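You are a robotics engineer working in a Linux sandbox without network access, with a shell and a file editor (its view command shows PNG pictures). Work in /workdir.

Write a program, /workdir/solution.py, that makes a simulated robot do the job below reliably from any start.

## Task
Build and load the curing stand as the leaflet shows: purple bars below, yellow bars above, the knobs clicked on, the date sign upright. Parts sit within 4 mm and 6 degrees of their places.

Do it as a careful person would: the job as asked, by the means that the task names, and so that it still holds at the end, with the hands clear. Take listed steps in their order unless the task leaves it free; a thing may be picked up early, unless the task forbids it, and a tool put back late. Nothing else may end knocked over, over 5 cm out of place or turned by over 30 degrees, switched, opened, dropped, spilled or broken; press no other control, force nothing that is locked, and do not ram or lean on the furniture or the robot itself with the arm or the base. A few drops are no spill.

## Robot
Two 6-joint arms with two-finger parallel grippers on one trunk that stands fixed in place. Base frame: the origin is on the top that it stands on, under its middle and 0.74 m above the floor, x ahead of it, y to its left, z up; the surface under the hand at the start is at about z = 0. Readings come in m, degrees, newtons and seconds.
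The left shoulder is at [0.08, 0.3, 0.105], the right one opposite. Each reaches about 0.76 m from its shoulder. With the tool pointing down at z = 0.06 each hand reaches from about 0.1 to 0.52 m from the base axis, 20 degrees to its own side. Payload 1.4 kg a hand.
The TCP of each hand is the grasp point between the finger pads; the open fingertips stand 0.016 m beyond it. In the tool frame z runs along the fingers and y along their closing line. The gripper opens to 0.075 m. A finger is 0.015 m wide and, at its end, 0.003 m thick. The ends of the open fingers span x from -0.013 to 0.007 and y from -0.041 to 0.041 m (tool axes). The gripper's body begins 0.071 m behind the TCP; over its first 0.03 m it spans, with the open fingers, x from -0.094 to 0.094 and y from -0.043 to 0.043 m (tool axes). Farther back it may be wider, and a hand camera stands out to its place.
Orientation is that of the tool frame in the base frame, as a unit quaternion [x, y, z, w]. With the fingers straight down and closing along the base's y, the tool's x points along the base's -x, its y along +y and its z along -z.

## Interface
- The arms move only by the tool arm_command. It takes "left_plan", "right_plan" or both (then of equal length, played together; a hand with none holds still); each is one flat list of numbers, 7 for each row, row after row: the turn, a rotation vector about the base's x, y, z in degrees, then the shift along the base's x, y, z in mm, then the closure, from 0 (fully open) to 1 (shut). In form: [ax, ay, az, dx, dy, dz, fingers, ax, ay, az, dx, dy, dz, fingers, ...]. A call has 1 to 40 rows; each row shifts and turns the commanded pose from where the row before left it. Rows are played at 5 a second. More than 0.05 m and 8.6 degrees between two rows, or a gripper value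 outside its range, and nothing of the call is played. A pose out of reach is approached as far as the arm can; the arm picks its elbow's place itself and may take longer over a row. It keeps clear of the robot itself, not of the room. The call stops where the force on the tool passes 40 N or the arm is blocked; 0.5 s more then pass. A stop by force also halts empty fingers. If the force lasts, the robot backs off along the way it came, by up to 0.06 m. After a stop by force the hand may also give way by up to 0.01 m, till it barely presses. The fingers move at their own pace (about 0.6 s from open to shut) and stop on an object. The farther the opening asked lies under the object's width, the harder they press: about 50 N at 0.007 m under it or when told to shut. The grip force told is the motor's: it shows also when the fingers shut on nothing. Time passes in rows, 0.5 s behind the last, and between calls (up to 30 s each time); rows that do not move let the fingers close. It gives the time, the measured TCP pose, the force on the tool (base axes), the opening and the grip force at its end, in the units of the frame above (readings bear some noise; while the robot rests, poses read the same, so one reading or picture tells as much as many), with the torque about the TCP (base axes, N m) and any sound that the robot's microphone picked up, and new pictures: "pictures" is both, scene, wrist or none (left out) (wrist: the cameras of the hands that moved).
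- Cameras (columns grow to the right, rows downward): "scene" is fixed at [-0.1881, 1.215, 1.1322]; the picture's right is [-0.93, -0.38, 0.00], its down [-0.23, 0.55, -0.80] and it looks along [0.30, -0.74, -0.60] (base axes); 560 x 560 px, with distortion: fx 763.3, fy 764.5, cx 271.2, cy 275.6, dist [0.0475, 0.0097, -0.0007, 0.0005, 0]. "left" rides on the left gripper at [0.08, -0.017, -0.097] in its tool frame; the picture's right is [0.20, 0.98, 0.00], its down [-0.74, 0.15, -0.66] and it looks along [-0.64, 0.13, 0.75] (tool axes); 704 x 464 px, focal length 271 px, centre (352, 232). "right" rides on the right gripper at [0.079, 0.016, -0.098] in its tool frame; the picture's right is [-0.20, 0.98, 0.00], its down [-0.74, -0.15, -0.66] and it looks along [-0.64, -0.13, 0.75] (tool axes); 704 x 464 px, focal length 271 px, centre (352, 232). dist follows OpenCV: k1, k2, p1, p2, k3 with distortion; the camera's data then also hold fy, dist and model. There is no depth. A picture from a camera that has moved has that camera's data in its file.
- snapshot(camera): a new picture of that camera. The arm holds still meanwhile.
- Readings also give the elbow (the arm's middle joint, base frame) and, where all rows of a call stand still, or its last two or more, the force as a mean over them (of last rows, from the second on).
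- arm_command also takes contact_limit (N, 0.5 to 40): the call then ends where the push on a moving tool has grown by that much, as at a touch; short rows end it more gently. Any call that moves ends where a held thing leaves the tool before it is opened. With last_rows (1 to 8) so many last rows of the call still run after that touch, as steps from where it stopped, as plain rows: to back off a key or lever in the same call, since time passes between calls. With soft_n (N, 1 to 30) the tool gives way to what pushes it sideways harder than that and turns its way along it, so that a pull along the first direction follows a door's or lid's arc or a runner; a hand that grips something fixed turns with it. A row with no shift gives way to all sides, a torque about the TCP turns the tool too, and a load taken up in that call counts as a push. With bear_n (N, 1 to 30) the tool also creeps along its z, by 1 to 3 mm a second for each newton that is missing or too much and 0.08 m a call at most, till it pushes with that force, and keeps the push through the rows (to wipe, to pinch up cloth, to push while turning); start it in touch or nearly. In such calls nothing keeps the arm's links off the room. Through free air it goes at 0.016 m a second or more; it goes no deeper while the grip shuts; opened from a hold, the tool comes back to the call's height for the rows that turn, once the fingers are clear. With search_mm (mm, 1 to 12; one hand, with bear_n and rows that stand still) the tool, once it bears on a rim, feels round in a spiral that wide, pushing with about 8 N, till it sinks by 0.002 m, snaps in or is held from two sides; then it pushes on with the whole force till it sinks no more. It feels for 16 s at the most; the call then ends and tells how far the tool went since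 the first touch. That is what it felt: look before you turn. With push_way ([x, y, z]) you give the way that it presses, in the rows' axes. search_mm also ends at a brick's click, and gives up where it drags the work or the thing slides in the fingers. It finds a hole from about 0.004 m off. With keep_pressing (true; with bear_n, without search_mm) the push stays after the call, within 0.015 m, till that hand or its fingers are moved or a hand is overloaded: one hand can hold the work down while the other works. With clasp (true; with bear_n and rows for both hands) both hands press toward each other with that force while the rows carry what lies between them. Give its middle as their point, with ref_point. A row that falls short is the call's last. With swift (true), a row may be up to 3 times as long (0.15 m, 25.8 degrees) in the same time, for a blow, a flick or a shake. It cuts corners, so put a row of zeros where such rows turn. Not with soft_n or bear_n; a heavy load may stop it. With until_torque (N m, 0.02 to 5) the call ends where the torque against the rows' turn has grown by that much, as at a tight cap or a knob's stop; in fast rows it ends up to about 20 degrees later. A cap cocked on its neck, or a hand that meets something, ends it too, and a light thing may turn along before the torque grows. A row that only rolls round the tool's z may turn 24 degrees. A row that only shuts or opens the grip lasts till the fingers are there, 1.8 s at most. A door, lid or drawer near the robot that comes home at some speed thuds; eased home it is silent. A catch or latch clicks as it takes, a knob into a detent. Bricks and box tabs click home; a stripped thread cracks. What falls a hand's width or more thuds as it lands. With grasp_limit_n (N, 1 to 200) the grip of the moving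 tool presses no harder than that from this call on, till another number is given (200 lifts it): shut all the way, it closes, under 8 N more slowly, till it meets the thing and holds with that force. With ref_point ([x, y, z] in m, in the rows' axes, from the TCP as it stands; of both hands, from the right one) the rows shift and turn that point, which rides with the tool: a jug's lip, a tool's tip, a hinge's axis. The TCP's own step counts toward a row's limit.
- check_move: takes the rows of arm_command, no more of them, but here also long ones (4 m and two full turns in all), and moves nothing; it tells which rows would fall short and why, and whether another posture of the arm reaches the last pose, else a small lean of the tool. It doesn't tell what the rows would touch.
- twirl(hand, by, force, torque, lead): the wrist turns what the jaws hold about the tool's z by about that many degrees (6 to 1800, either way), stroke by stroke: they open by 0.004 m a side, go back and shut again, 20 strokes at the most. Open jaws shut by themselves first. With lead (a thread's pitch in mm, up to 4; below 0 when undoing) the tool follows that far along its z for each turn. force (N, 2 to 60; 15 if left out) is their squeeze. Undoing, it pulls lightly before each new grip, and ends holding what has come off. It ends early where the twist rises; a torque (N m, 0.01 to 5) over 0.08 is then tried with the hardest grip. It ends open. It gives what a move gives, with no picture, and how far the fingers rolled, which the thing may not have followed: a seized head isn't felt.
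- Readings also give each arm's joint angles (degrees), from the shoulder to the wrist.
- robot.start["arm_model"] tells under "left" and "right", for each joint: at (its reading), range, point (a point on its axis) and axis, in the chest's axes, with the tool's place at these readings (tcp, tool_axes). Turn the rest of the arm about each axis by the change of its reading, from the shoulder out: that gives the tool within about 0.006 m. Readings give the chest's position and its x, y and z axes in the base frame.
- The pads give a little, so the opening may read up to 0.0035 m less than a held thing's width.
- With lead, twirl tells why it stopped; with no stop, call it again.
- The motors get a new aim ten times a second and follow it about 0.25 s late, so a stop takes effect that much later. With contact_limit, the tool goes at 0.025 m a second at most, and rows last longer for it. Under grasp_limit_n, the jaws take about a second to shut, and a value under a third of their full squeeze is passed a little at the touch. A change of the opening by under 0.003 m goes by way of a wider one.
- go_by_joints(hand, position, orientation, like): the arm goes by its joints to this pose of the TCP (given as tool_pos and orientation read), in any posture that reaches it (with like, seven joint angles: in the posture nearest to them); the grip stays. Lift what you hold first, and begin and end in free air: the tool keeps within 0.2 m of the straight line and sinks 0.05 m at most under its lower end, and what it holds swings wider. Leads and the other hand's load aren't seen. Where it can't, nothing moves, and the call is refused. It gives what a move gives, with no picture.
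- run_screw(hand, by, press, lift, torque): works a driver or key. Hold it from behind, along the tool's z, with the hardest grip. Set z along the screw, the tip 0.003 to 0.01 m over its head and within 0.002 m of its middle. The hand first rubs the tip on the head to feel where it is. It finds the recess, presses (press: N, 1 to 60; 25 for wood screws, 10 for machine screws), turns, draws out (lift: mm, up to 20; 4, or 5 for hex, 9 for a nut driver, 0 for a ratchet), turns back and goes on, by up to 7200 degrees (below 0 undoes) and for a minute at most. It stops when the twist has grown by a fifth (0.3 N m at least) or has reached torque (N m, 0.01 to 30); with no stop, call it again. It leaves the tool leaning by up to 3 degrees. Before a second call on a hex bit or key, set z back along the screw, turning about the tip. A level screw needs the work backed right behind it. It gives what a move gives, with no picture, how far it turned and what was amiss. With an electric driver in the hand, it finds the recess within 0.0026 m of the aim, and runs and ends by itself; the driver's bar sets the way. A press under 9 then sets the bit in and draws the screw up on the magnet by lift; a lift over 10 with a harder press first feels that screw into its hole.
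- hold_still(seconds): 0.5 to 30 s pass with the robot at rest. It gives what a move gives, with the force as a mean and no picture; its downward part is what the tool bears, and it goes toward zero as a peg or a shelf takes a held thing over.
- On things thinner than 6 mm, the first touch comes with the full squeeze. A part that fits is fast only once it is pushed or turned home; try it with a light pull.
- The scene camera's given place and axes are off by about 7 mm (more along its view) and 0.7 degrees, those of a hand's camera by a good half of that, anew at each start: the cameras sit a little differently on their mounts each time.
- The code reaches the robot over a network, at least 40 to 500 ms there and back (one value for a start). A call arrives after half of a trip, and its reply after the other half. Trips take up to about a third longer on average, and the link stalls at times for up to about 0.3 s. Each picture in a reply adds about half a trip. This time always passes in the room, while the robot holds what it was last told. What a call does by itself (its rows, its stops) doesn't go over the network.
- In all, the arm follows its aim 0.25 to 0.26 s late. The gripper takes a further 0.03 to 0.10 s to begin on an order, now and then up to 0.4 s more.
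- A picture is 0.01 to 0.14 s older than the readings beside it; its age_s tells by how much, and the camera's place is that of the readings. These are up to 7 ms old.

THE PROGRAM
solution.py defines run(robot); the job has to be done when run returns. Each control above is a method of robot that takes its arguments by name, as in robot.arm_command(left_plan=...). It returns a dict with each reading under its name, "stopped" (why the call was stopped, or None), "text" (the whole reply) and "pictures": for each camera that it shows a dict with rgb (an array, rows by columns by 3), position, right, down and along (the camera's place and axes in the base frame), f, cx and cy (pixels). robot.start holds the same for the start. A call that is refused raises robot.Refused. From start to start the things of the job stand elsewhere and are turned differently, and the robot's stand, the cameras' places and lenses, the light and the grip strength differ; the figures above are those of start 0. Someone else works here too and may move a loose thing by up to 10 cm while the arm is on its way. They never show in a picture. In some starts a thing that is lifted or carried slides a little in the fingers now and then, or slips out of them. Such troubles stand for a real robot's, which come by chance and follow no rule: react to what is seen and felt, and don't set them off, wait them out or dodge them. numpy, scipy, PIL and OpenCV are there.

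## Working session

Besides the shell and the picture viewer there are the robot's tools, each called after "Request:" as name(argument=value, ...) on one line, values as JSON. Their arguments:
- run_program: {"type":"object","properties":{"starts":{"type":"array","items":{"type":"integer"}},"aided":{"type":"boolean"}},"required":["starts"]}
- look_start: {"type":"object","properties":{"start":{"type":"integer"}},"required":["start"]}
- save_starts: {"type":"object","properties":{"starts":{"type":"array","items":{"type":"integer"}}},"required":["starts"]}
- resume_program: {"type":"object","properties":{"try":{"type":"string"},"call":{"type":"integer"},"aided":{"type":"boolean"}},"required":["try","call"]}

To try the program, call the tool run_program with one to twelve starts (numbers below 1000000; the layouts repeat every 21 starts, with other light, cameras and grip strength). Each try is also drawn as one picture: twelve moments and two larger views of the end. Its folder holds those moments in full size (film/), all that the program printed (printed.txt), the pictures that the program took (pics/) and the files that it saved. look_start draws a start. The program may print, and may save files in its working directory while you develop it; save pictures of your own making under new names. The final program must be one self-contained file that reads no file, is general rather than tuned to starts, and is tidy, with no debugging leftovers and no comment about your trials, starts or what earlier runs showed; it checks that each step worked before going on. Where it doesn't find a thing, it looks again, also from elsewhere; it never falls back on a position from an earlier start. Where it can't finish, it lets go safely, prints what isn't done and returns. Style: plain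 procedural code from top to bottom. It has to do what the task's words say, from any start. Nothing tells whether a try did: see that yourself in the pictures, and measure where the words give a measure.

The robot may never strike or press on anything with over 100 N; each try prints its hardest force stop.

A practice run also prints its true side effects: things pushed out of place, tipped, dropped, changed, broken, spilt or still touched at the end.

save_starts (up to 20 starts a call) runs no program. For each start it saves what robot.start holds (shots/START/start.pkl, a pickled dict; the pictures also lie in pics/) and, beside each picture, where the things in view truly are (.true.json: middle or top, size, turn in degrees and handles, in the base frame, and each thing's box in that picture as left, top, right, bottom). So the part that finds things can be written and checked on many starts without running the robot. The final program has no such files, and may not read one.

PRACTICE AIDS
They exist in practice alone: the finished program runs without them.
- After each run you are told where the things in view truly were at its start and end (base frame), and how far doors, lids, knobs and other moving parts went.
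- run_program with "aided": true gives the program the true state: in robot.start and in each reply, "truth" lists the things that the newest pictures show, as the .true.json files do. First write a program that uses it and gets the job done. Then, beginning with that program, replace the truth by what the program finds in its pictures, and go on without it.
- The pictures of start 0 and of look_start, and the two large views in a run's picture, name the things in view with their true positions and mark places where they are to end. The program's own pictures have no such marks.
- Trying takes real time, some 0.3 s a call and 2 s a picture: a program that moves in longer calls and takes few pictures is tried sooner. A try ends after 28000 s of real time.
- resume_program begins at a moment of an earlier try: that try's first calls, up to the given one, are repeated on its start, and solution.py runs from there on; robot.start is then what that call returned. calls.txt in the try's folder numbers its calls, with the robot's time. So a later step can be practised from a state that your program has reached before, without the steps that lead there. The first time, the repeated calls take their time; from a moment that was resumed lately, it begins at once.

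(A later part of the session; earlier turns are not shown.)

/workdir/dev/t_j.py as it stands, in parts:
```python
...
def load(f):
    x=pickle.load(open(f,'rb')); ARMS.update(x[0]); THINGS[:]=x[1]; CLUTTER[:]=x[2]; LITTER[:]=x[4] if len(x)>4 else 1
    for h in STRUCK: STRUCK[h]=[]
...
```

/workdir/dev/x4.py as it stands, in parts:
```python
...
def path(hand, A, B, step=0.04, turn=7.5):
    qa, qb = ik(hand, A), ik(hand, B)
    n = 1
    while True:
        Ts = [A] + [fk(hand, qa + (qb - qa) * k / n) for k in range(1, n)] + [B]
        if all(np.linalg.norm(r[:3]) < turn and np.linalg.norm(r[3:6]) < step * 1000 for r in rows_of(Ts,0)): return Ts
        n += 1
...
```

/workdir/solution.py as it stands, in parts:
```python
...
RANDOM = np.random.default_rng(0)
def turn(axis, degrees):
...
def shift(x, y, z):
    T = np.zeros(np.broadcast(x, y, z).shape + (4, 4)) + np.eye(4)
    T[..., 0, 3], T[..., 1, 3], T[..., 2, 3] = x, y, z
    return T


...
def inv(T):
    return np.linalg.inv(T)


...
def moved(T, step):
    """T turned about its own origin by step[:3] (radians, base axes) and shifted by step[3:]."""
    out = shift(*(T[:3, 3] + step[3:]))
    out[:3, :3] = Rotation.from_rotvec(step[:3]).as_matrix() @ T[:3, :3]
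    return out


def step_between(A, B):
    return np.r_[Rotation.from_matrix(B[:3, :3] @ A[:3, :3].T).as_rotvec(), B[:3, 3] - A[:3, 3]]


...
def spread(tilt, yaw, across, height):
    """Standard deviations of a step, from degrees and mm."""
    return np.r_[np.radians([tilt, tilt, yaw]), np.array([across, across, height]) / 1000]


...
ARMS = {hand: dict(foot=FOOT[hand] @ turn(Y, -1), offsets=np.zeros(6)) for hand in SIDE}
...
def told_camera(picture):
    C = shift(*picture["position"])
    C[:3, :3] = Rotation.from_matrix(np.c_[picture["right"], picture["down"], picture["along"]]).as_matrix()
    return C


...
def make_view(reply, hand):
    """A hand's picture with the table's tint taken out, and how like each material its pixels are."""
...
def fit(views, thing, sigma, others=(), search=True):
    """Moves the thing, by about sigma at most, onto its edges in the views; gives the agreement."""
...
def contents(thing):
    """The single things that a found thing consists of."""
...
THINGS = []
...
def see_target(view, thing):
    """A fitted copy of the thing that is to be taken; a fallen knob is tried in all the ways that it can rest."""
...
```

```bash
cd /workdir; sed -n 228,266p solution.py; sed -n 634,760p solution.py; sed -n 908,1062p solution.py; sed -n 1166,1190p solution.py
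```

```text
def slot_solids(y):
    """The walls of a slot for the sign, with its middle at y."""
    return [solid for s in (1, -1) for solid in
            (box(-34, 34, y + s * 2.75, y + s * 7.75, 8, 20), box(s * 31, s * 34, y - 2.75, y + 2.75, 8, 20))]


CORNERS = [(122, 41), (-122, 41), (122, -41), (-122, -41)]
BAR = make_shape([box(-44.1, 44.1, -12.2, 12.2, -29.6, 29.6)])
POST = [lathe((10, 15.6), (10, 102)), lathe((4.9, 102), (4.9, 123), (3, 126)), lathe((3.9, 0), (5.9, 3), (5.9, 15.6))]
RACK = [box(-97, 97, -20, 20, 6, 22), box(-97, 97, -30, 30, 0, 6)]
RACK_HOLES = (-75, -25, 25, 75)
SHAPES = {
    "finger": make_shape(finger_solids(1) + [box(-90, 7, -33, 24, -71, -62)]),
    "thumb": make_shape(finger_solids(-1) + [box(-90, 7, -24, 33, -71, -62)]),
    "jaws": jaw_outline(37.5),
    "shut jaws": jaw_outline(0),
    "palm": make_shape([box(-94, 7, -43, 43, -101, -70)]),
    "base": make_shape(frame_solids(4.3, 20) + slot_solids(-74) + [box(-40, 40, -84, -52, 0.5, 8)],
                       [(x, y, 20, 6.2) for x, y in CORNERS]),
    "deck": make_shape(frame_solids(0.5, 12), [(x, y, 12, 5.7) for x, y in CORNERS]),
    "purple": BAR,
    "yellow": BAR,
    "post": make_shape(POST),
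    "knob": make_shape([lathe((11.5, 0), (11.5, 14), (10.8, 17), (8.8, 19.6), (5.8, 21.5), (3, 22.4), (0.4, 22.7))]),
    "sign": make_shape([box(-30, 30, -2, 2, 0, 45)]),
    "holder": make_shape(slot_solids(0) + [box(-36, 36, -20, 20, 0, 8)]),
    "rack": make_shape(RACK),
    "full rack": make_shape(RACK + [solid + [x, 0, 6] for x in RACK_HOLES for solid in POST[:2]]),
    "leaflet": make_shape([box(0, 8, -210, 210, 0, 300)], gap=6),
    "trunk": make_shape([lathe((47, 0), (47, 42)), lathe((33, 42), (33, 100)), box(-150, 15, -22, 22, 100, 500)], gap=20),
    "pedestal": make_shape([lathe((42, 0), (42, 150))], gap=20),
    "body": make_shape([box(22, 98, y - 110, y + 110, 0, 60) for y in (300, -300)]
                       + [box(-47, 47, -47, 47, 0, 53), box(-33, 33, -33, 33, 53, 100), box(-150, 15, -22, 22, 100, 500)], gap=50),
    "parked arm": make_shape([box(-150, 60, -50, 50, 130, 400), box(-120, 330, -60, 60, 220, 520)], gap=20),
}
MATERIAL = {"purple": "purple", "yellow": "yellow", "knob": "red", "sign": "dark", "leaflet": "paper", "litter": "not table"}

CELL = 0.004
GROUND = np.stack(np.meshgrid(np.arange(-0.08, 0.68, CELL), np.arange(-1.0, 0.8, CELL), [0.0], indexing="ij"), -1)[:, :, 0]
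STANDING = shift(0, 0, 0.0296)
# The ways in which a thing can rest on the table; the first is the one that it is laid out in.
BAR_RESTS = [STANDING, shift(0, 0, 0.0122) @ turn(X, 90), shift(0, 0, 0.0441) @ turn(Y, 90)]
RESTS = {"purple": BAR_RESTS, "yellow": BAR_RESTS, "leaflet": [turn(Y, 30)], "post": [shift(-0.063, 0, 0.01) @ turn(Y, 90)],
         "knob": [np.eye(4), shift(-0.011, 0, 0.0115) @ turn(Y, 90)]}
YAWS = {"base": np.arange(0, 360, 5), "post": np.arange(0, 360, 6), "knob": np.arange(0, 360, 30), "leaflet": [-3, 0, 3]}
BARS = ("purple", "yellow")
COLOURED = (*BARS, "knob")
SURE = 0.62  # the least agreement with which a thing counts as found


def from_above(views, kind, heights, known):
    """For each height, a map of how like the kind's material the spots look, where no known thing hides or mimics them."""
    total = np.zeros((len(heights),) + GROUND.shape[:2] + (2,), np.float32)
    alike = [thing for thing in known if kind not in COLOURED or thing["kind"] in (kind, "leaflet")]
    for view in views:
        free = view["open"] & np.isinf(depth_map(view, alike))
        sight = np.where(free, depth_map(view, known if kind in COLOURED else []), 0)
        layers = np.dstack([likeness(view, kind), np.minimum(sight, 9)])
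        for k, z in enumerate(heights):
            spots = GROUND + [0, 0, z]
            like, reach = cv2.split(cv2.remap(layers, project(view, spots).astype(np.float32), None, cv2.INTER_NEAREST))
            seen = np.linalg.norm(spots - view["C"][:3, 3], axis=-1) < reach
            total[k] += np.dstack([like * seen, seen])
    return total[..., 0] / (total[..., 1] + 0.2)


def filling(kind, T, spots):
    """Weights that count the spots inside the thing for it, and those close round it against it."""
    gap = gaps(spots.reshape(-1, 3), dict(kind=kind, T=T)).reshape(spots.shape[:-1])
    inside, round_it = gap < 0, (gap > 0.003) & (gap < 0.013)
    return (inside / inside.sum() - 0.7 * round_it / round_it.sum()).astype(np.float32)


def likely_poses(views, kind, rest, known, count, where):
    """The poses at which the thing's shape best fills a patch of its colour, with their scores."""
    corners = apply(rest, np.vstack(SHAPES[kind]["solids"]))
    heights = min(corners[:, Z].max(), 0.11) * np.array([0.15, 0.45, 0.62, 0.9])
    maps = from_above(views, kind, heights, known)
    steps = CELL * np.arange(-(n := int(np.linalg.norm(corners[:, :2], axis=1).max() / CELL) + 4), n + 1)
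    template = filling(kind, rest, np.stack(np.meshgrid(steps, steps, heights, indexing="ij"), -1))
    yaws, scores = YAWS.get(kind, np.arange(0, 180, 6)), []
    for yaw in yaws:
        turned = cv2.warpAffine(template, cv2.getRotationMatrix2D((n, n), float(yaw), 1), template.shape[:2])
        scores.append(sum(cv2.filter2D(layer, -1, turned[..., k], borderType=cv2.BORDER_CONSTANT) for k, layer in enumerate(maps)))
    best, best_yaw = np.max(scores, 0) * where, np.take(yaws, np.argmax(scores, 0))
    i, j = np.nonzero((best >= cv2.dilate(best, np.ones((7, 7)))) & (best > 0.08))
    order = np.argsort(-best[i, j])[:count]
    return [(best[i, j], shift(*GROUND[i, j]) @ turn(Z, best_yaw[i, j]) @ rest) for i, j in zip(i[order], j[order])]


def likely_tumbles(views, kind, known, where):
    """Poses in any attitude, also on top of other things, at which the shape best fills a volume of its colour."""
    volume = np.moveaxis(from_above(views, kind, np.arange(0, 0.23, 1.5 * CELL), known), 0, -1)
    corners = np.vstack(SHAPES[kind]["solids"])
    middle, half = (corners.max(0) + corners.min(0)) / 2, np.ptp(corners, axis=0) / 2
    spots = RANDOM.uniform(-half - 0.013, half + 0.013, (600, 3))
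    weights, cell = filling(kind, shift(*-middle), spots), CELL * np.array([1, 1, 1.5])
    smooth = ndimage.gaussian_filter(volume, half.min() / cell) - 0.7 * ndimage.gaussian_filter(volume, half.max() / cell)
    smooth *= where[..., None]
    peaks = np.argwhere((smooth == ndimage.maximum_filter(smooth, 9)) & (smooth > 0.08))
    poses = []
    for peak in sorted(peaks, key=lambda peak: -smooth[tuple(peak)])[:4] * 3:
        best = shift(*(GROUND[0, 0] + peak * cell))[None]
        for scale in (9, 0.5, 0.3, 0.2, 0.1):
            tries = shift(*RANDOM.normal(size=(3, 1000)) * min(scale, 0.5) * half.max() * 0.6)
            tries[:, :3, :3] = Rotation.from_rotvec(scale * RANDOM.normal(size=(1000, 3))).as_matrix()
            tries = np.vstack([best, best[RANDOM.integers(len(best), size=1000)] @ tries])
            cells = np.moveaxis((apply(tries, spots) - GROUND[0, 0]) / cell, -1, 0)
            score = ndimage.map_coordinates(volume, cells, order=0) @ weights
            best = tries[np.argsort(-score)[:8]]
        poses.append((score.max() * where[tuple(peak[:2])], best[0] @ shift(*-middle)))
    return poses


def overlap(thing, other):
    return (gaps(apply(thing["T"], SHAPES[thing["kind"]]["points"][::5] * 0.9), other) < 0).mean() > 0.05


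def contents(thing):
    """The single things that a found thing consists of."""
    if thing["kind"] == "holder":
        return [thing, dict(kind="sign", T=thing["T"] @ shift(0, 0, 0.008), on="holder")]
    if thing["kind"] == "full rack":
        return [dict(thing, kind="rack")] + [dict(kind="post", T=thing["T"] @ shift(x / 1000, 0, 0.006), on="rack") for x in RACK_HOLES]
    return [thing]


def on_table(views, kind, count, known, rests=1, where=True):
    """Candidates for things of that kind that rest on the table besides the known ones; more of them while too few match."""
    tries = []
    for rest in RESTS.get(kind, [np.eye(4)])[:rests]:
        for rank, (score, T) in enumerate(likely_poses(views, kind, rest, known, count + (4 if len(tries) else 16), where)):
            if rank >= count + 4 and sum(thing["match"] > SURE for thing in tries) >= count:
                break
            tries.append(dict(kind=kind, T=T, score=score))
            fit(views, tries[-1], spread(0.01, 2 if kind in ("base", "deck") else 6, 6, 0.01), known)
            if kind == "holder":
                tries[-1]["match"] = (tries[-1]["match"] + agreement(views, contents(tries[-1])[1], known + tries[-1:])[0]) / 2
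    return tries


def tumbled(views, kind, known, where):
    """Candidates for a thing of that kind that has fallen and lies anyhow."""
    tries = [dict(kind=kind, T=T, score=score, tumbled=True) for score, T in likely_tumbles(views, kind, known, where)]
    for thing in tries:
        fit(views, thing, spread(8, 8, 5, 5), known)
        fit(views, thing, spread(3, 3, 2, 2), known)
        if kind in ("post", "knob"):
            thing["T"] = thing["T"] @ turn(Z, np.degrees(np.arctan2(thing["T"][Z, Y], thing["T"][Z, X])))
    tries = [thing for thing in tries if kind != "knob" or thing["T"][Z, Z] > -0.4]
    return [thing for thing in tries if not any(overlap(thing, other) for other in known)]


def find(views, kind, count, known, where=True):
    """The likeliest so many things of that kind that stand on the table besides the known ones."""
    found, tries = [], on_table(views, kind, count, known, where=where)
    while len(found) < count and tries:
        best = max(tries, key=lambda thing: thing["score"] * thing["match"])
        found.append(best)
        tries = [thing for thing in tries if thing is not best and not overlap(thing, best)]
    for thing in found:
        fit(views, thing, spread(0.01, 3, 3, 0.01), known + found)
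    return found

# ---------------------------------------------------------------- grips and places

PADS = np.array([0, 0, 0.009])  # where the pads end, in the tool's frame


def grips(width, spots, leans, facing=np.eye(4), slant=0, final=True):
    """Grips across that width with the pads' ends at these spots of a part, leaning about the closing line.

    With a slant, the part is let go as deep in the slot as it goes at that angle, and drops the rest.
    A grip that is not final only serves to bring a fallen part to a better spot.
    """
    release = shift(0, 0.0003, 0.0105 - 0.00135 / np.tan(np.radians(slant))) @ turn(X, slant) if slant else np.eye(4)
    return [(width / 1000, abs(spot[X]) / 50 + slant / 6, release, final,
             shift(*np.array(spot) / 1000) @ facing @ turn(Y, -lean) @ DOWN @ shift(*-PADS)) for spot in spots for lean in leans]


def part(all_grips, same, entry, anchor, places, rise=0.045):
    """A kind of part: its grips, the turns that leave it the same, how deep it sits, on what, where, and how high it is lifted."""
    widths, costs, releases, final, poses = map(np.array, zip(*all_grips))
    return dict(widths=widths, costs=costs - costs.min(), releases=releases, final=final, grips=poses,
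                same=same, entry=entry, anchor=anchor, places=places, rise=rise)


NO_TURN = np.eye(4)[None]
HALF_TURNS = turn(Z, np.array([0, 180]))
ALL_ROUND = turn(Z, np.arange(0, 360, 20))
BAR_TURNS = np.vstack([HALF_TURNS, HALF_TURNS @ turn(X, 180)])
BAR_GRIPS = (grips(24.4, [(x, 0, 8) for x in (0, -22, 22)], range(-45, 46, 15)) + grips(24.4, [(x, 0, 16) for x in (0, -22, 22)], (52, 60))
             + grips(59.2, [(x, 0, 0) for x in (0, -18, 18)], range(-60, 61, 15), turn(X, 90))
             + grips(24.4, [(-34, 0, 8), (34, 0, 8)], range(-50, 51, 10)))
BASE_GRIPS = grips(24, [(0, 40, 19)] + [(x, y, 19) for x in (-48, 48) for y in (-40, 40)], range(-30, 31, 10))
DECK_GRIPS = grips(24, [(x, y, 11) for x in (0, -48, 48) for y in (-40, 40)], range(-30, 31, 10))
POST_GRIPS = grips(20, [(0, 0, 80)], range(-90, 91, 10)) + grips(20, [(0, 0, z) for z in (30, 55, 95)], (-90, -70, 70, 90), final=False)
KNOB_GRIPS = (grips(23, [(0, 0, 12)], range(-40, 41, 10)) + grips(23, [(0, 0, 12)], (-90, -75, -65, -55, 55, 65, 75, 90), final=False)
              + [grip for side in (-90, 90) for grip in grips(22.7, [(0, 0, 11.35)], (0, 10), turn(X, side), final=False)])
SIGN_GRIPS = [grip for slant in (11, 14, 17) for grip in grips(4, [(0, 0, 39), (-18, 0, 39), (18, 0, 39)], range(-40, 51, 10), slant=slant)]
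GUIDES = [grip for slant in (13, 16, 19, 22) for half in HALF_TURNS for grip in
          grips(18, [(x, 0, 0) for x in (0, -18, 18)], range(-40, 51, 10), turn(X, slant) @ half @ shift(0, 0, 0.002))]
NUDGES = [grip for side in (0, -20, 20) for grip in grips(0, [(0, 0, 0)], range(-45, 46, 15), turn(X, side))]
POCKETS = [shift(x, 0, 0) @ turn(Z, 90) @ STANDING for x in (-0.072, -0.024, 0.024, 0.072)]
HOLES = [shift(x / 1000, y / 1000, 0) for x, y in CORNERS]
# The sign goes in aslant, so that the hand stays clear of the deck above it.
PARTS = {
    "base": part(BASE_GRIPS, NO_TURN, 0, None, [], rise=0.03),
    "purple": part(BAR_GRIPS, BAR_TURNS, 0.006, "base", shift(0, 0, 0.02) @ POCKETS),
    "post": part(POST_GRIPS, ALL_ROUND, 0.014, "base", shift(0, 0, 0.006) @ HOLES),
    "deck": part(DECK_GRIPS, HALF_TURNS, 0.024, "base", [shift(0, 0, 0.108)], rise=0.036),
    "knob": part(KNOB_GRIPS, ALL_ROUND, 0.012, "deck", shift(0, 0, 0.0124) @ HOLES),
    "yellow": part(BAR_GRIPS, BAR_TURNS, 0.006, "deck", shift(0, 0, 0.012) @ POCKETS),
    "sign": part(SIGN_GRIPS, HALF_TURNS, 0.012, "base", [shift(0, -0.074, 0.008)], rise=0.03),
    "guide": part(GUIDES, NO_TURN, 0, None, [], rise=0.03),
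    "nudge": part(NUDGES, ALL_ROUND, 0, None, []),
}
STEPS = ("purple", "post", "deck", "knob", "yellow", "sign")


def backed(tool, distance):
    """The tool's pose drawn back by that distance, as straight up as it goes without a push on the pads."""
    way = unit([0, 0, 1] - tool[..., Z, Y, None] * tool[..., :3, Y])
    return shift(*np.moveaxis(distance * way, -1, 0)) @ tool


def grip_gaps(hand, q, opening, things):
    """The least gaps to the room and to the robot's body, for joint angles at a grip and above it; the grip itself may be tight."""
    gap = room_gap(hand, q, opening, things)
    return np.minimum(4 * gap[0], gap[1:].min(0)), body_gap(hand, q, opening, None).min(0)


def widest_opening(hand, tool, width):
    q = joints_of(hand, np.array([backed(tool, distance) for distance in (0, 0.004, 0.016, 0.03)]))
    openings = np.minimum(width + np.array([0.06, 0.045, 0.035, 0.027, 0.02, 0.014]), OPEN)
    return openings[np.argmax([min(*grip_gaps(hand, q, opening, obstacles(hand)), 0.008) for opening in openings])]


def rate_grips(hand, kind, T, things, spare=0.014, pick=False):
    """Ratings and tool poses for the part at pose T, by way of turning it and by grip; below 0 where one cannot be had.

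    A pick may come so near the robot's body that only the robot can tell whether it gets there.
    """
    tools = T @ PARTS[kind]["same"][:, None] @ PARTS[kind]["grips"]
    q = joints_of(hand, np.array([(backed if pick else up)(tools, share * PARTS[kind]["rise"]) for share in (0, 0.1, 0.5, 1)]))
    slack, cameras = room(hand, q).min(0), up(tools, 0.02) @ ARMS[hand]["mount"]
    strikes = (np.abs(q[0, ..., None, :] - np.reshape(STRUCK[hand], (-1, 6))).max(-1) < 5).sum(-1)
    ok = (slack > 2) & (tools[..., Z, Z] < -0.3) & (np.abs(tools[..., Z, Y]) < 0.75) & (cameras[..., Z, Z] < 0.25) & (strikes < 2)
    rating = np.full(slack.shape, -1.0)
    if ok.any():
        grip = np.nonzero(ok)[1]
        gap, own = grip_gaps(hand, q[:, ok], np.minimum(PARTS[kind]["widths"][grip] + spare, OPEN), things)
        strain = ramp(q[0, ok, 2], 65, 35) + ramp(q[0, ok, 0], 65, 90) + np.abs(q[0, ok, 4] - 90) / 90 + PARTS[kind]["costs"][grip]
        strain += (0.5 * (1 + tools[..., Z, Z]) + tools[..., Z, Y] ** 2 + ramp(cameras[..., Z, Z], -0.15, 0.25) + 0.7 * strikes)[ok]
        mouth = up(T, PARTS[kind]["entry"] + 0.004).reshape(-1, 4, 4)[0, :3, 3]
        blind = np.any([hidden(mouth, cameras[ok, :3, 3], thing, 0.002) for thing in things], axis=0)
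        worth = 5 + 2 * ramp(gap, 0.002, 0.012) + ramp(slack[ok], 3, 12) - 4.5 * ramp(own, 0.014, -0.005) - strain - 0.7 * blind
        rating[ok] = np.where((gap > 0.003) & (own > (-0.005 if pick else 0.003)), np.maximum(worth, 0.1), -1)
    return rating, tools


def best_ways(hand, options):
    """For each grip, the best rating and its tool pose among these ratings and tool poses."""
    ratings, tools = (np.vstack(column) for column in zip(*options))
    return dict(hand=hand, ratings=ratings.max(0), tools=tools[ratings.argmax(0), np.arange(ratings.shape[1])])


def rate_picks(hand, thing):
    """The best way to take the thing with each grip. The shutting jaws may also turn a bar into line, or tilt the sign."""
    kind, turns = thing["kind"], []
    options = [rate_grips(hand, kind, thing["T"], obstacles(hand, thing), pick=True)]
    if kind == "sign" and "on" not in thing:
        turns = [([0, 0, 0.022], X, angle) for angle in (9, 14, 19)]
    elif kind in BARS and abs(thing["T"][Z, Z]) > 0.99:
        turns = [([0, 0, 0], Z, angle) for angle in (15, 25, 35, 45)]
        turns += [([x, 0, 0], Z, angle) for x in (-0.034, 0.034) for angle in (15, 25) if options[0][0].max() < 5]
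    for pivot, axis, angle in turns:
        for T in thing["T"] @ shift(*pivot) @ turn(axis, np.array([-angle, angle])) @ inv(shift(*pivot)):
            if kind == "sign" or free_space(apply(T, BAR["points"]), 0, obstacles(hand, thing)).min() > 0.004:
                for spare in (0.015 + 0.0007 * angle, OPEN) if kind in BARS else (0.015,):
                    rating, tools = rate_grips(hand, kind, T, obstacles(hand), spare)
                    between = gaps(apply(tools, np.array([PADS]))[..., 0, :], thing) < 0.004
                    options.append((np.where(between, rating * (0.7 - angle / 150), -1), tools))
    return dict(best_ways(hand, options), thing=thing)


def rate_puts(hand, thing, T, place=None):
    rating, tools = rate_grips(hand, thing["kind"], T, obstacles(hand, thing))
    rating[:, ~PARTS[thing["kind"]]["final"] & (place is not None)] = -1
    return dict(best_ways(hand, [(rating, tools)]), thing=thing, place=place)


def the(kind):
    return next(thing for thing in THINGS if thing["kind"] == kind)


def place_pose(kind, place):
    return the(PARTS[kind]["anchor"])["T"] @ PARTS[kind]["places"][place]


def free_places(kind):
    return sorted(set(range(len(PARTS[kind]["places"]))) - {thing.get("place") for thing in THINGS if thing["kind"] == kind})


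def best_move(picks, puts, chance=0.0):
    """The best pair of a pick and a put with the same hand and grip; chance shuffles the ratings."""
    best = dict(rating=0)
    for pick in picks:
        for put in puts:
            both = pick["ratings"] + put["ratings"] + RANDOM.uniform(0, chance, len(put["ratings"]))
            rating = both * (np.minimum(pick["ratings"], put["ratings"]) > 0) * (pick["hand"] == put["hand"])
            k = rating.argmax()
            if rating[k] > best["rating"]:
                best = dict(rating=rating[k], hand=pick["hand"], thing=pick["thing"], way=pick["thing"]["kind"], place=put["place"],
                            grip=k, take=pick["tools"][k], put=put["tools"][k])
    return best


def upright(thing):
def plan_move(kind, chance):
    """The next move for a part of that kind: to a free place if one grip can do that, else to a better spot.

    Fallen parts come first, and then the far-off yellow bars, while the elbow still passes over the empty deck.
    """
    loose = [thing for thing in THINGS if thing["kind"] == kind and "place" not in thing]
    fallen = [thing for thing in loose if thing.get("tumbled")]
    far_off = [thing for thing in loose if kind == "yellow" and reach_to(thing["T"][:3, 3]) > 0.48]
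    for group in (fallen, far_off, loose):
        options = [(thing, [rate_picks(hand, thing) for hand in SIDE], rate_places(thing)) for thing in group]
        # A knob that lies on its side would sit askew in the grip, so it is stood up first.
        moves = [best_move(picks, puts, chance) for thing, picks, puts in options if kind != "knob" or upright(thing)]
        move = max(moves, key=lambda move: move["rating"], default=dict(rating=0))
        for thing, picks, puts in options:
            if move["rating"] == 0 and max(pick["ratings"].max() for pick in picks) > 0:
                move = plan_shift(thing, chance) if kind == "base" else plan_relay(picks, puts, table_spots(thing), chance)
        if move["rating"] > 0:
            return move
    for thing in loose if kind in STEPS else ():
        if (move := plan_nudge(thing, chance))["rating"] > 0:
            return move
    raise RuntimeError(f"no hand can move a {kind} part" if loose else f"no loose {kind} part is in sight")


# ---------------------------------------------------------------- moving
```

```bash
cd /workdir; sed -n 16,72p solution.py; sed -n 84,162p solution.py; sed -n 436,462p solution.py; sed -n 1318,1324p solution.py; cat dev/tmp_a.py | head -40; cat dev/ed.py; ls runs | grep 022
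```

```text
RANDOM = np.random.default_rng(0)


def turn(axis, degrees):
    angle = np.radians(degrees)
    T = np.zeros(np.shape(angle) + (4, 4)) + np.eye(4)
    i, j = (axis + 1) % 3, (axis + 2) % 3
    T[..., i, i] = T[..., j, j] = np.cos(angle)
    T[..., j, i], T[..., i, j] = np.sin(angle), -np.sin(angle)
    return T


def shift(x, y, z):
    T = np.zeros(np.broadcast(x, y, z).shape + (4, 4)) + np.eye(4)
    T[..., 0, 3], T[..., 1, 3], T[..., 2, 3] = x, y, z
    return T


def up(T, height):
    return shift(0, 0, height) @ T


def inv(T):
    return np.linalg.inv(T)


def apply(T, points):
    return points @ np.swapaxes(T[..., :3, :3], -1, -2) + T[..., None, :3, 3]


def unit(v):
    return v / np.maximum(np.linalg.norm(v, axis=-1, keepdims=True), 1e-12)


def moved(T, step):
    """T turned about its own origin by step[:3] (radians, base axes) and shifted by step[3:]."""
    out = shift(*(T[:3, 3] + step[3:]))
    out[:3, :3] = Rotation.from_rotvec(step[:3]).as_matrix() @ T[:3, :3]
    return out


def step_between(A, B):
    return np.r_[Rotation.from_matrix(B[:3, :3] @ A[:3, :3].T).as_rotvec(), B[:3, 3] - A[:3, 3]]


def carried_to(lever):
    """What a body's step does at a point that lies so far from its origin."""
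    J = np.eye(6)
    J[3:, :3] = np.cross(np.eye(3), lever).T
    return J


def spread(tilt, yaw, across, height):
    """Standard deviations of a step, from degrees and mm."""
    return np.r_[np.radians([tilt, tilt, yaw]), np.array([across, across, height]) / 1000]


# The true foot and the joint offsets come from the calibration; mount, command and reading are added later.
ARMS = {hand: dict(foot=FOOT[hand] @ turn(Y, -1), offsets=np.zeros(6)) for hand in SIDE}


def arm_frames(hand, q, told=False):
    """Shoulder, elbow, forearm's end, wrist and tool for joint angles q: the true ones, or as the robot tells them."""
    a = (np.asarray(q, float) - ZERO) * SENSE[hand]
    shoulder = (FOOT[hand] if told else ARMS[hand]["foot"]) @ turn(Z, a[..., 0]) @ shift(0.02, 0, 0.105)
    elbow = shoulder @ turn(Y, a[..., 1]) @ shift(0, 0, 0.264)
    forearm = elbow @ turn(Y, a[..., 2]) @ shift(0.245, 0, 0.06)
    wrist = forearm @ turn(Y, a[..., 3]) @ shift(0, 0, -0.074)
    return shoulder, elbow, forearm, wrist, wrist @ turn(X, a[..., 4]) @ turn(Z, a[..., 5]) @ FLANGE


def tool_of(hand, q, told=False):
    return arm_frames(hand, q, told)[-1]


def joints_of(hand, T, told=False):
    """Joint angles for tool poses T; NaN where they are out of reach."""
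    wrist = inv(FOOT[hand] if told else ARMS[hand]["foot"]) @ T @ inv(FLANGE)
    w = wrist[..., :3, 3] - [0, 0, 0.105]
    swing = np.arctan2(w[..., 1], w[..., 0])
    M = turn(Z, -np.degrees(swing)) @ wrist
    pitch = np.arctan2(M[..., 0, 2], M[..., 2, 2])
    u = np.hypot(w[..., 0], w[..., 1]) - 0.02 + 0.074 * np.sin(pitch)
    v = w[..., 2] + 0.074 * np.cos(pitch)
    upper, lower = 0.264, np.hypot(0.245, 0.06)
    cosine = (u * u + v * v - upper**2 - lower**2) / (2 * upper * lower)
    bend = np.arccos(np.where(np.abs(cosine) <= 1, cosine, np.nan))
    lift = np.arctan2(u, v) - np.arctan2(lower * np.sin(bend), upper + lower * np.cos(bend))
    fold = bend - np.arctan2(0.245, 0.06)
    sway, roll = -np.arcsin(np.clip(M[..., 1, 2], -1, 1)), np.arctan2(M[..., 1, 0], M[..., 1, 1])
    return np.degrees(np.stack([swing, lift, fold, pitch - lift - fold, sway, roll], -1)) * SENSE[hand] + ZERO


def sag(hand, q):
    """How far the joints bend under the arm's own weight; the readings do not show it."""
    frames = arm_frames(hand, q)
    points = [F[..., :3, 3] for F in frames[:4]] + [(frames[4] @ [-0.03, 0, -0.11, 1])[..., :3]]
    masses = [0.7, 1.2, 0.95, 0.4, 0.9]
    torque = np.zeros(np.shape(q))
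    for k in range(4):
        axis = frames[k][..., :3, X if k == 3 else Y]
        lever = sum(m * (p - points[k]) for m, p in zip(masses[k + 1:], points[k + 1:]))
        torque[..., k + 1] = -9.81 * np.cross(axis, lever)[..., Z]
    return GIVE * torque * SENSE[hand]


def true_joints(hand, read):
    return read + ARMS[hand]["offsets"] + sag(hand, read)


def read_joints(hand, true):
    rough = true - ARMS[hand]["offsets"]
    return rough - sag(hand, rough)


def room(hand, q):
    """Degrees left to the nearest joint limit, for true joint angles q."""
    read = read_joints(hand, q)
    return np.nan_to_num(np.minimum(read - LOW, HIGH - read).min(-1), nan=-99.0)


def told_tool(reply, hand):
    T = shift(*reply[hand + "_tool_pos"])
    T[:3, :3] = Rotation.from_quat(reply[hand + "_orientation"]).as_matrix()
    return T


def told_camera(picture):
    C = shift(*picture["position"])
    C[:3, :3] = Rotation.from_matrix(np.c_[picture["right"], picture["down"], picture["along"]]).as_matrix()
    return C


def told_joints(reply, hand):
    return joints_of(hand, told_tool(reply, hand), told=True)



def search_pose(views, thing, sigma, others):
    """Tries many poses round the thing's and keeps the one whose edges lie best on the pictures'."""
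    tables, J = [], []
    for view, edges in edges_in(views, thing, others):
        strength = edge_strength(view, edges, 30)
        table = strength / (strength + 15) * np.where(edges["outline"], 1.0, 0.5)[:, None]
        if thing["kind"] != "jaws":
            like = across(likeness(view, edges["kind"]), edges, 30)
            table += 0.7 * (like[:, :-4] - like[:, 4:]) * edges["outline"][:, None]
        tables.append(table.astype(np.float32))
        J.append(edges["J"] * sigma)
    if not tables:
        return
    some = slice(None, None, 1 + sum(map(len, J)) // 700)
    table, J = np.vstack(tables)[some], np.vstack(J)[some]
    best, size = np.zeros((1, 6)), np.sqrt((J**2).sum(1).mean())
    for scale in (1.3, 0.6, 0.3, 0.15, 0.07):
        blurred = cv2.GaussianBlur(table, (0, 1), max(1.0, 0.4 * scale * size))
        tries = np.vstack([best, best[RANDOM.integers(len(best), size=500)] + scale * RANDOM.normal(size=(500, 6))])
        columns = np.clip(np.rint(2 * tries @ J.T + 60), 0, 120).astype(int)
        score = 120 * blurred[np.arange(len(J)), columns].mean(1) - 0.5 * (tries**2).sum(1)
        best = tries[np.argsort(-score)[:5]]
    thing["T"] = moved(thing["T"], best[0] * sigma)




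def look(robot, hand):
    ARMS[hand]["view"] = make_view(send(robot, hand, [ARMS[hand]["aim"]], picture=True), hand)
    return ARMS[hand]["view"]


from lg import *
import s6_plan as S, time
from s8_survey import *
def load_cp(run,n):
    a,t,c,cal,lit,st,ls=pickle.load(open('/workdir/runs/%s/cp%03d.pk'%(run,n),'rb'))
    ARMS.update(a); THINGS[:]=t; CLUTTER[:]=c; LITTER[:]=lit; STRUCK.update(st); LAST_SEEN.clear(); LAST_SEEN.update(ls)
if __name__=='__main__':
    load_cp('018_start82',470)
    m=plan_move('sign',0); h=m['hand']; print(m['grip'])
    load=dict(kind='sign',grip=inv(PARTS['sign']['grips'][m['grip']]))
    ends=joints_of(h,np.array([backed(m['take'],.03),up(m['put'],.03)])); print(ends)
    ob=obstacles(h,m['thing'])
    for z in (0,.01,.02,.03,.05,.07,.09,.12,.15):
        q=joints_of(h,up(m['put'],z)); print(z,q.round(),'%.1f body %.1f'%(clearance(h,q,.003,ob,load)*1e3,body_gap(h,q,.003,load)*1e3))
    for i in range(4):
        t=time.time(); p=find_path(h,*ends,.003,ob,load); print(None if p is None else (len(p),clearance(h,p,.003,ob,load).min()),time.time()-t)
def P(n):
    import glob; return glob.glob('/workdir/src/s%s_*.py'%n)[0]
def sub(n,a,b,new):
    p=P(n); s=open(p).read(); assert s.count(a)==1,(p,a,s.count(a)); i=s.index(a); j=s.index(b,i) if b else len(s); open(p,'w').write(s[:i]+new+s[j:])
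def rep(n,a,new):
    p=P(n); s=open(p).read(); assert s.count(a)==1,(p,a,s.count(a)); open(p,'w').write(s.replace(a,new))
022_start106
022_start107
022_start108
022_start112
022_start113
022_start114
022_start116
022_start118
```

```bash
cd /workdir/dev; export OMP_NUM_THREADS=1 OPENBLAS_NUM_THREADS=1; cat > t_rim.py <<'EOF'
import sys, json, pickle, glob, numpy as np
from PIL import Image
sys.path.insert(0,'/workdir')
import solution as S
from solution import *
cp=sorted(glob.glob('/workdir/runs/022_start114/cp*.pk'))[3]
a=pickle.load(open(cp,'rb'))[0]; ARMS.update(a)
def view_of(run,n):
    hand=n.split('_')[1]
    j=json.load(open(f'/workdir/runs/{run}/pics/{n}.json')); j['rgb']=np.array(Image.open(f'/workdir/runs/{run}/pics/{n}.png').convert('RGB'))
    C=told_camera(j); T=C@inv(ARMS[hand]['mount'])
    reply={'pictures':{hand:j},hand+'_tool_pos':T[:3,3],hand+'_orientation':Rotation.from_matrix(T[:3,:3]).as_quat(),hand+'_gripper_width':0.064}
    return make_view(reply,hand)
H=shift(.394,.227,0)@turn(Z,-93)
def fixed(n):
    v=view_of('023_start131',n)
    best=None
    for k in range(25):
        h=dict(kind='holder',T=moved(H,RANDOM.normal(size=6)*spread(2,2,10,8)))
        fit([v],h,spread(3,3,10,8),[]); fit([v],h,spread(3,3,5,5),[])
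        if best is None or h['match']>best['match']: best=h
    D=H@inv(best['T']); v['C']=D@v['C']; v['tool']=D@v['tool']
    return v,best['match']
if __name__=='__main__':
  for n in ['587_left','644_left','695_left','745_left','794_left','846_left','893_left','936_left']:
    v,m=fixed(n)
    holder,sign=contents(dict(kind='holder',T=H)); THINGS[:]=[holder,sign]
    out=f'{n} holder {m:.2f}'
    for tum in (False,True):
        sign['tumbled']=tum
        seen=see_target(v,sign); d=step_between(np.eye(4),inv(sign['T'])@seen['T'])
        out+=f" | {seen['match']:.2f} {np.degrees(d[:3]).round()} {(d[3:]*1000).round(1)}"
    print(out)
EOF
time python t_rim.py
```

```text
587_left holder 0.83 | 0.94 [ 0. -0.  0.] [-0.  -0.5 -0.1] | 0.93 [ 1. -0.  0.] [ 0.1 -0.1 -0.3]
644_left holder 0.78 | 0.88 [-0. -0.  0.] [-14.8   3.9   0.2] | 0.92 [-3.  3.  0.] [-18.9   2.    1.7]
695_left holder 0.89 | 0.89 [-0. -0.  0.] [12.1  9.1  0.2] | 0.85 [-3.  4.  3.] [-3.2  6.6  1.3]
745_left holder 0.78 | 0.91 [ 0.  0. -0.] [-10.9   4.1   0.1] | 0.90 [-2.  2. -0.] [-13.4   2.5   1.1]
794_left holder 0.90 | 0.90 [-0. -0.  1.] [12.7  8.8  0.2] | 0.87 [-4.  0.  1.] [2.9 5.6 2.6]
846_left holder 0.78 | 0.89 [-0.  0. -0.] [-15.1   3.8   0.2] | 0.87 [-0. -4.  2.] [-7.5  3.5  0.5]
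893_left holder 0.90 | 0.91 [-0. -0.  0.] [13.4  9.3  0.1] | 0.92 [-1. -2.  0.] [9.6 8.2 2.9]
936_left holder 0.81 | 0.88 [0. 0. 0.] [-7.7  5.1  0.2] | 0.87 [1. 0. 1.] [-5.5  6.   2.8]
real	0m20.914s
user	0m20.316s
sys	0m0.229s
```

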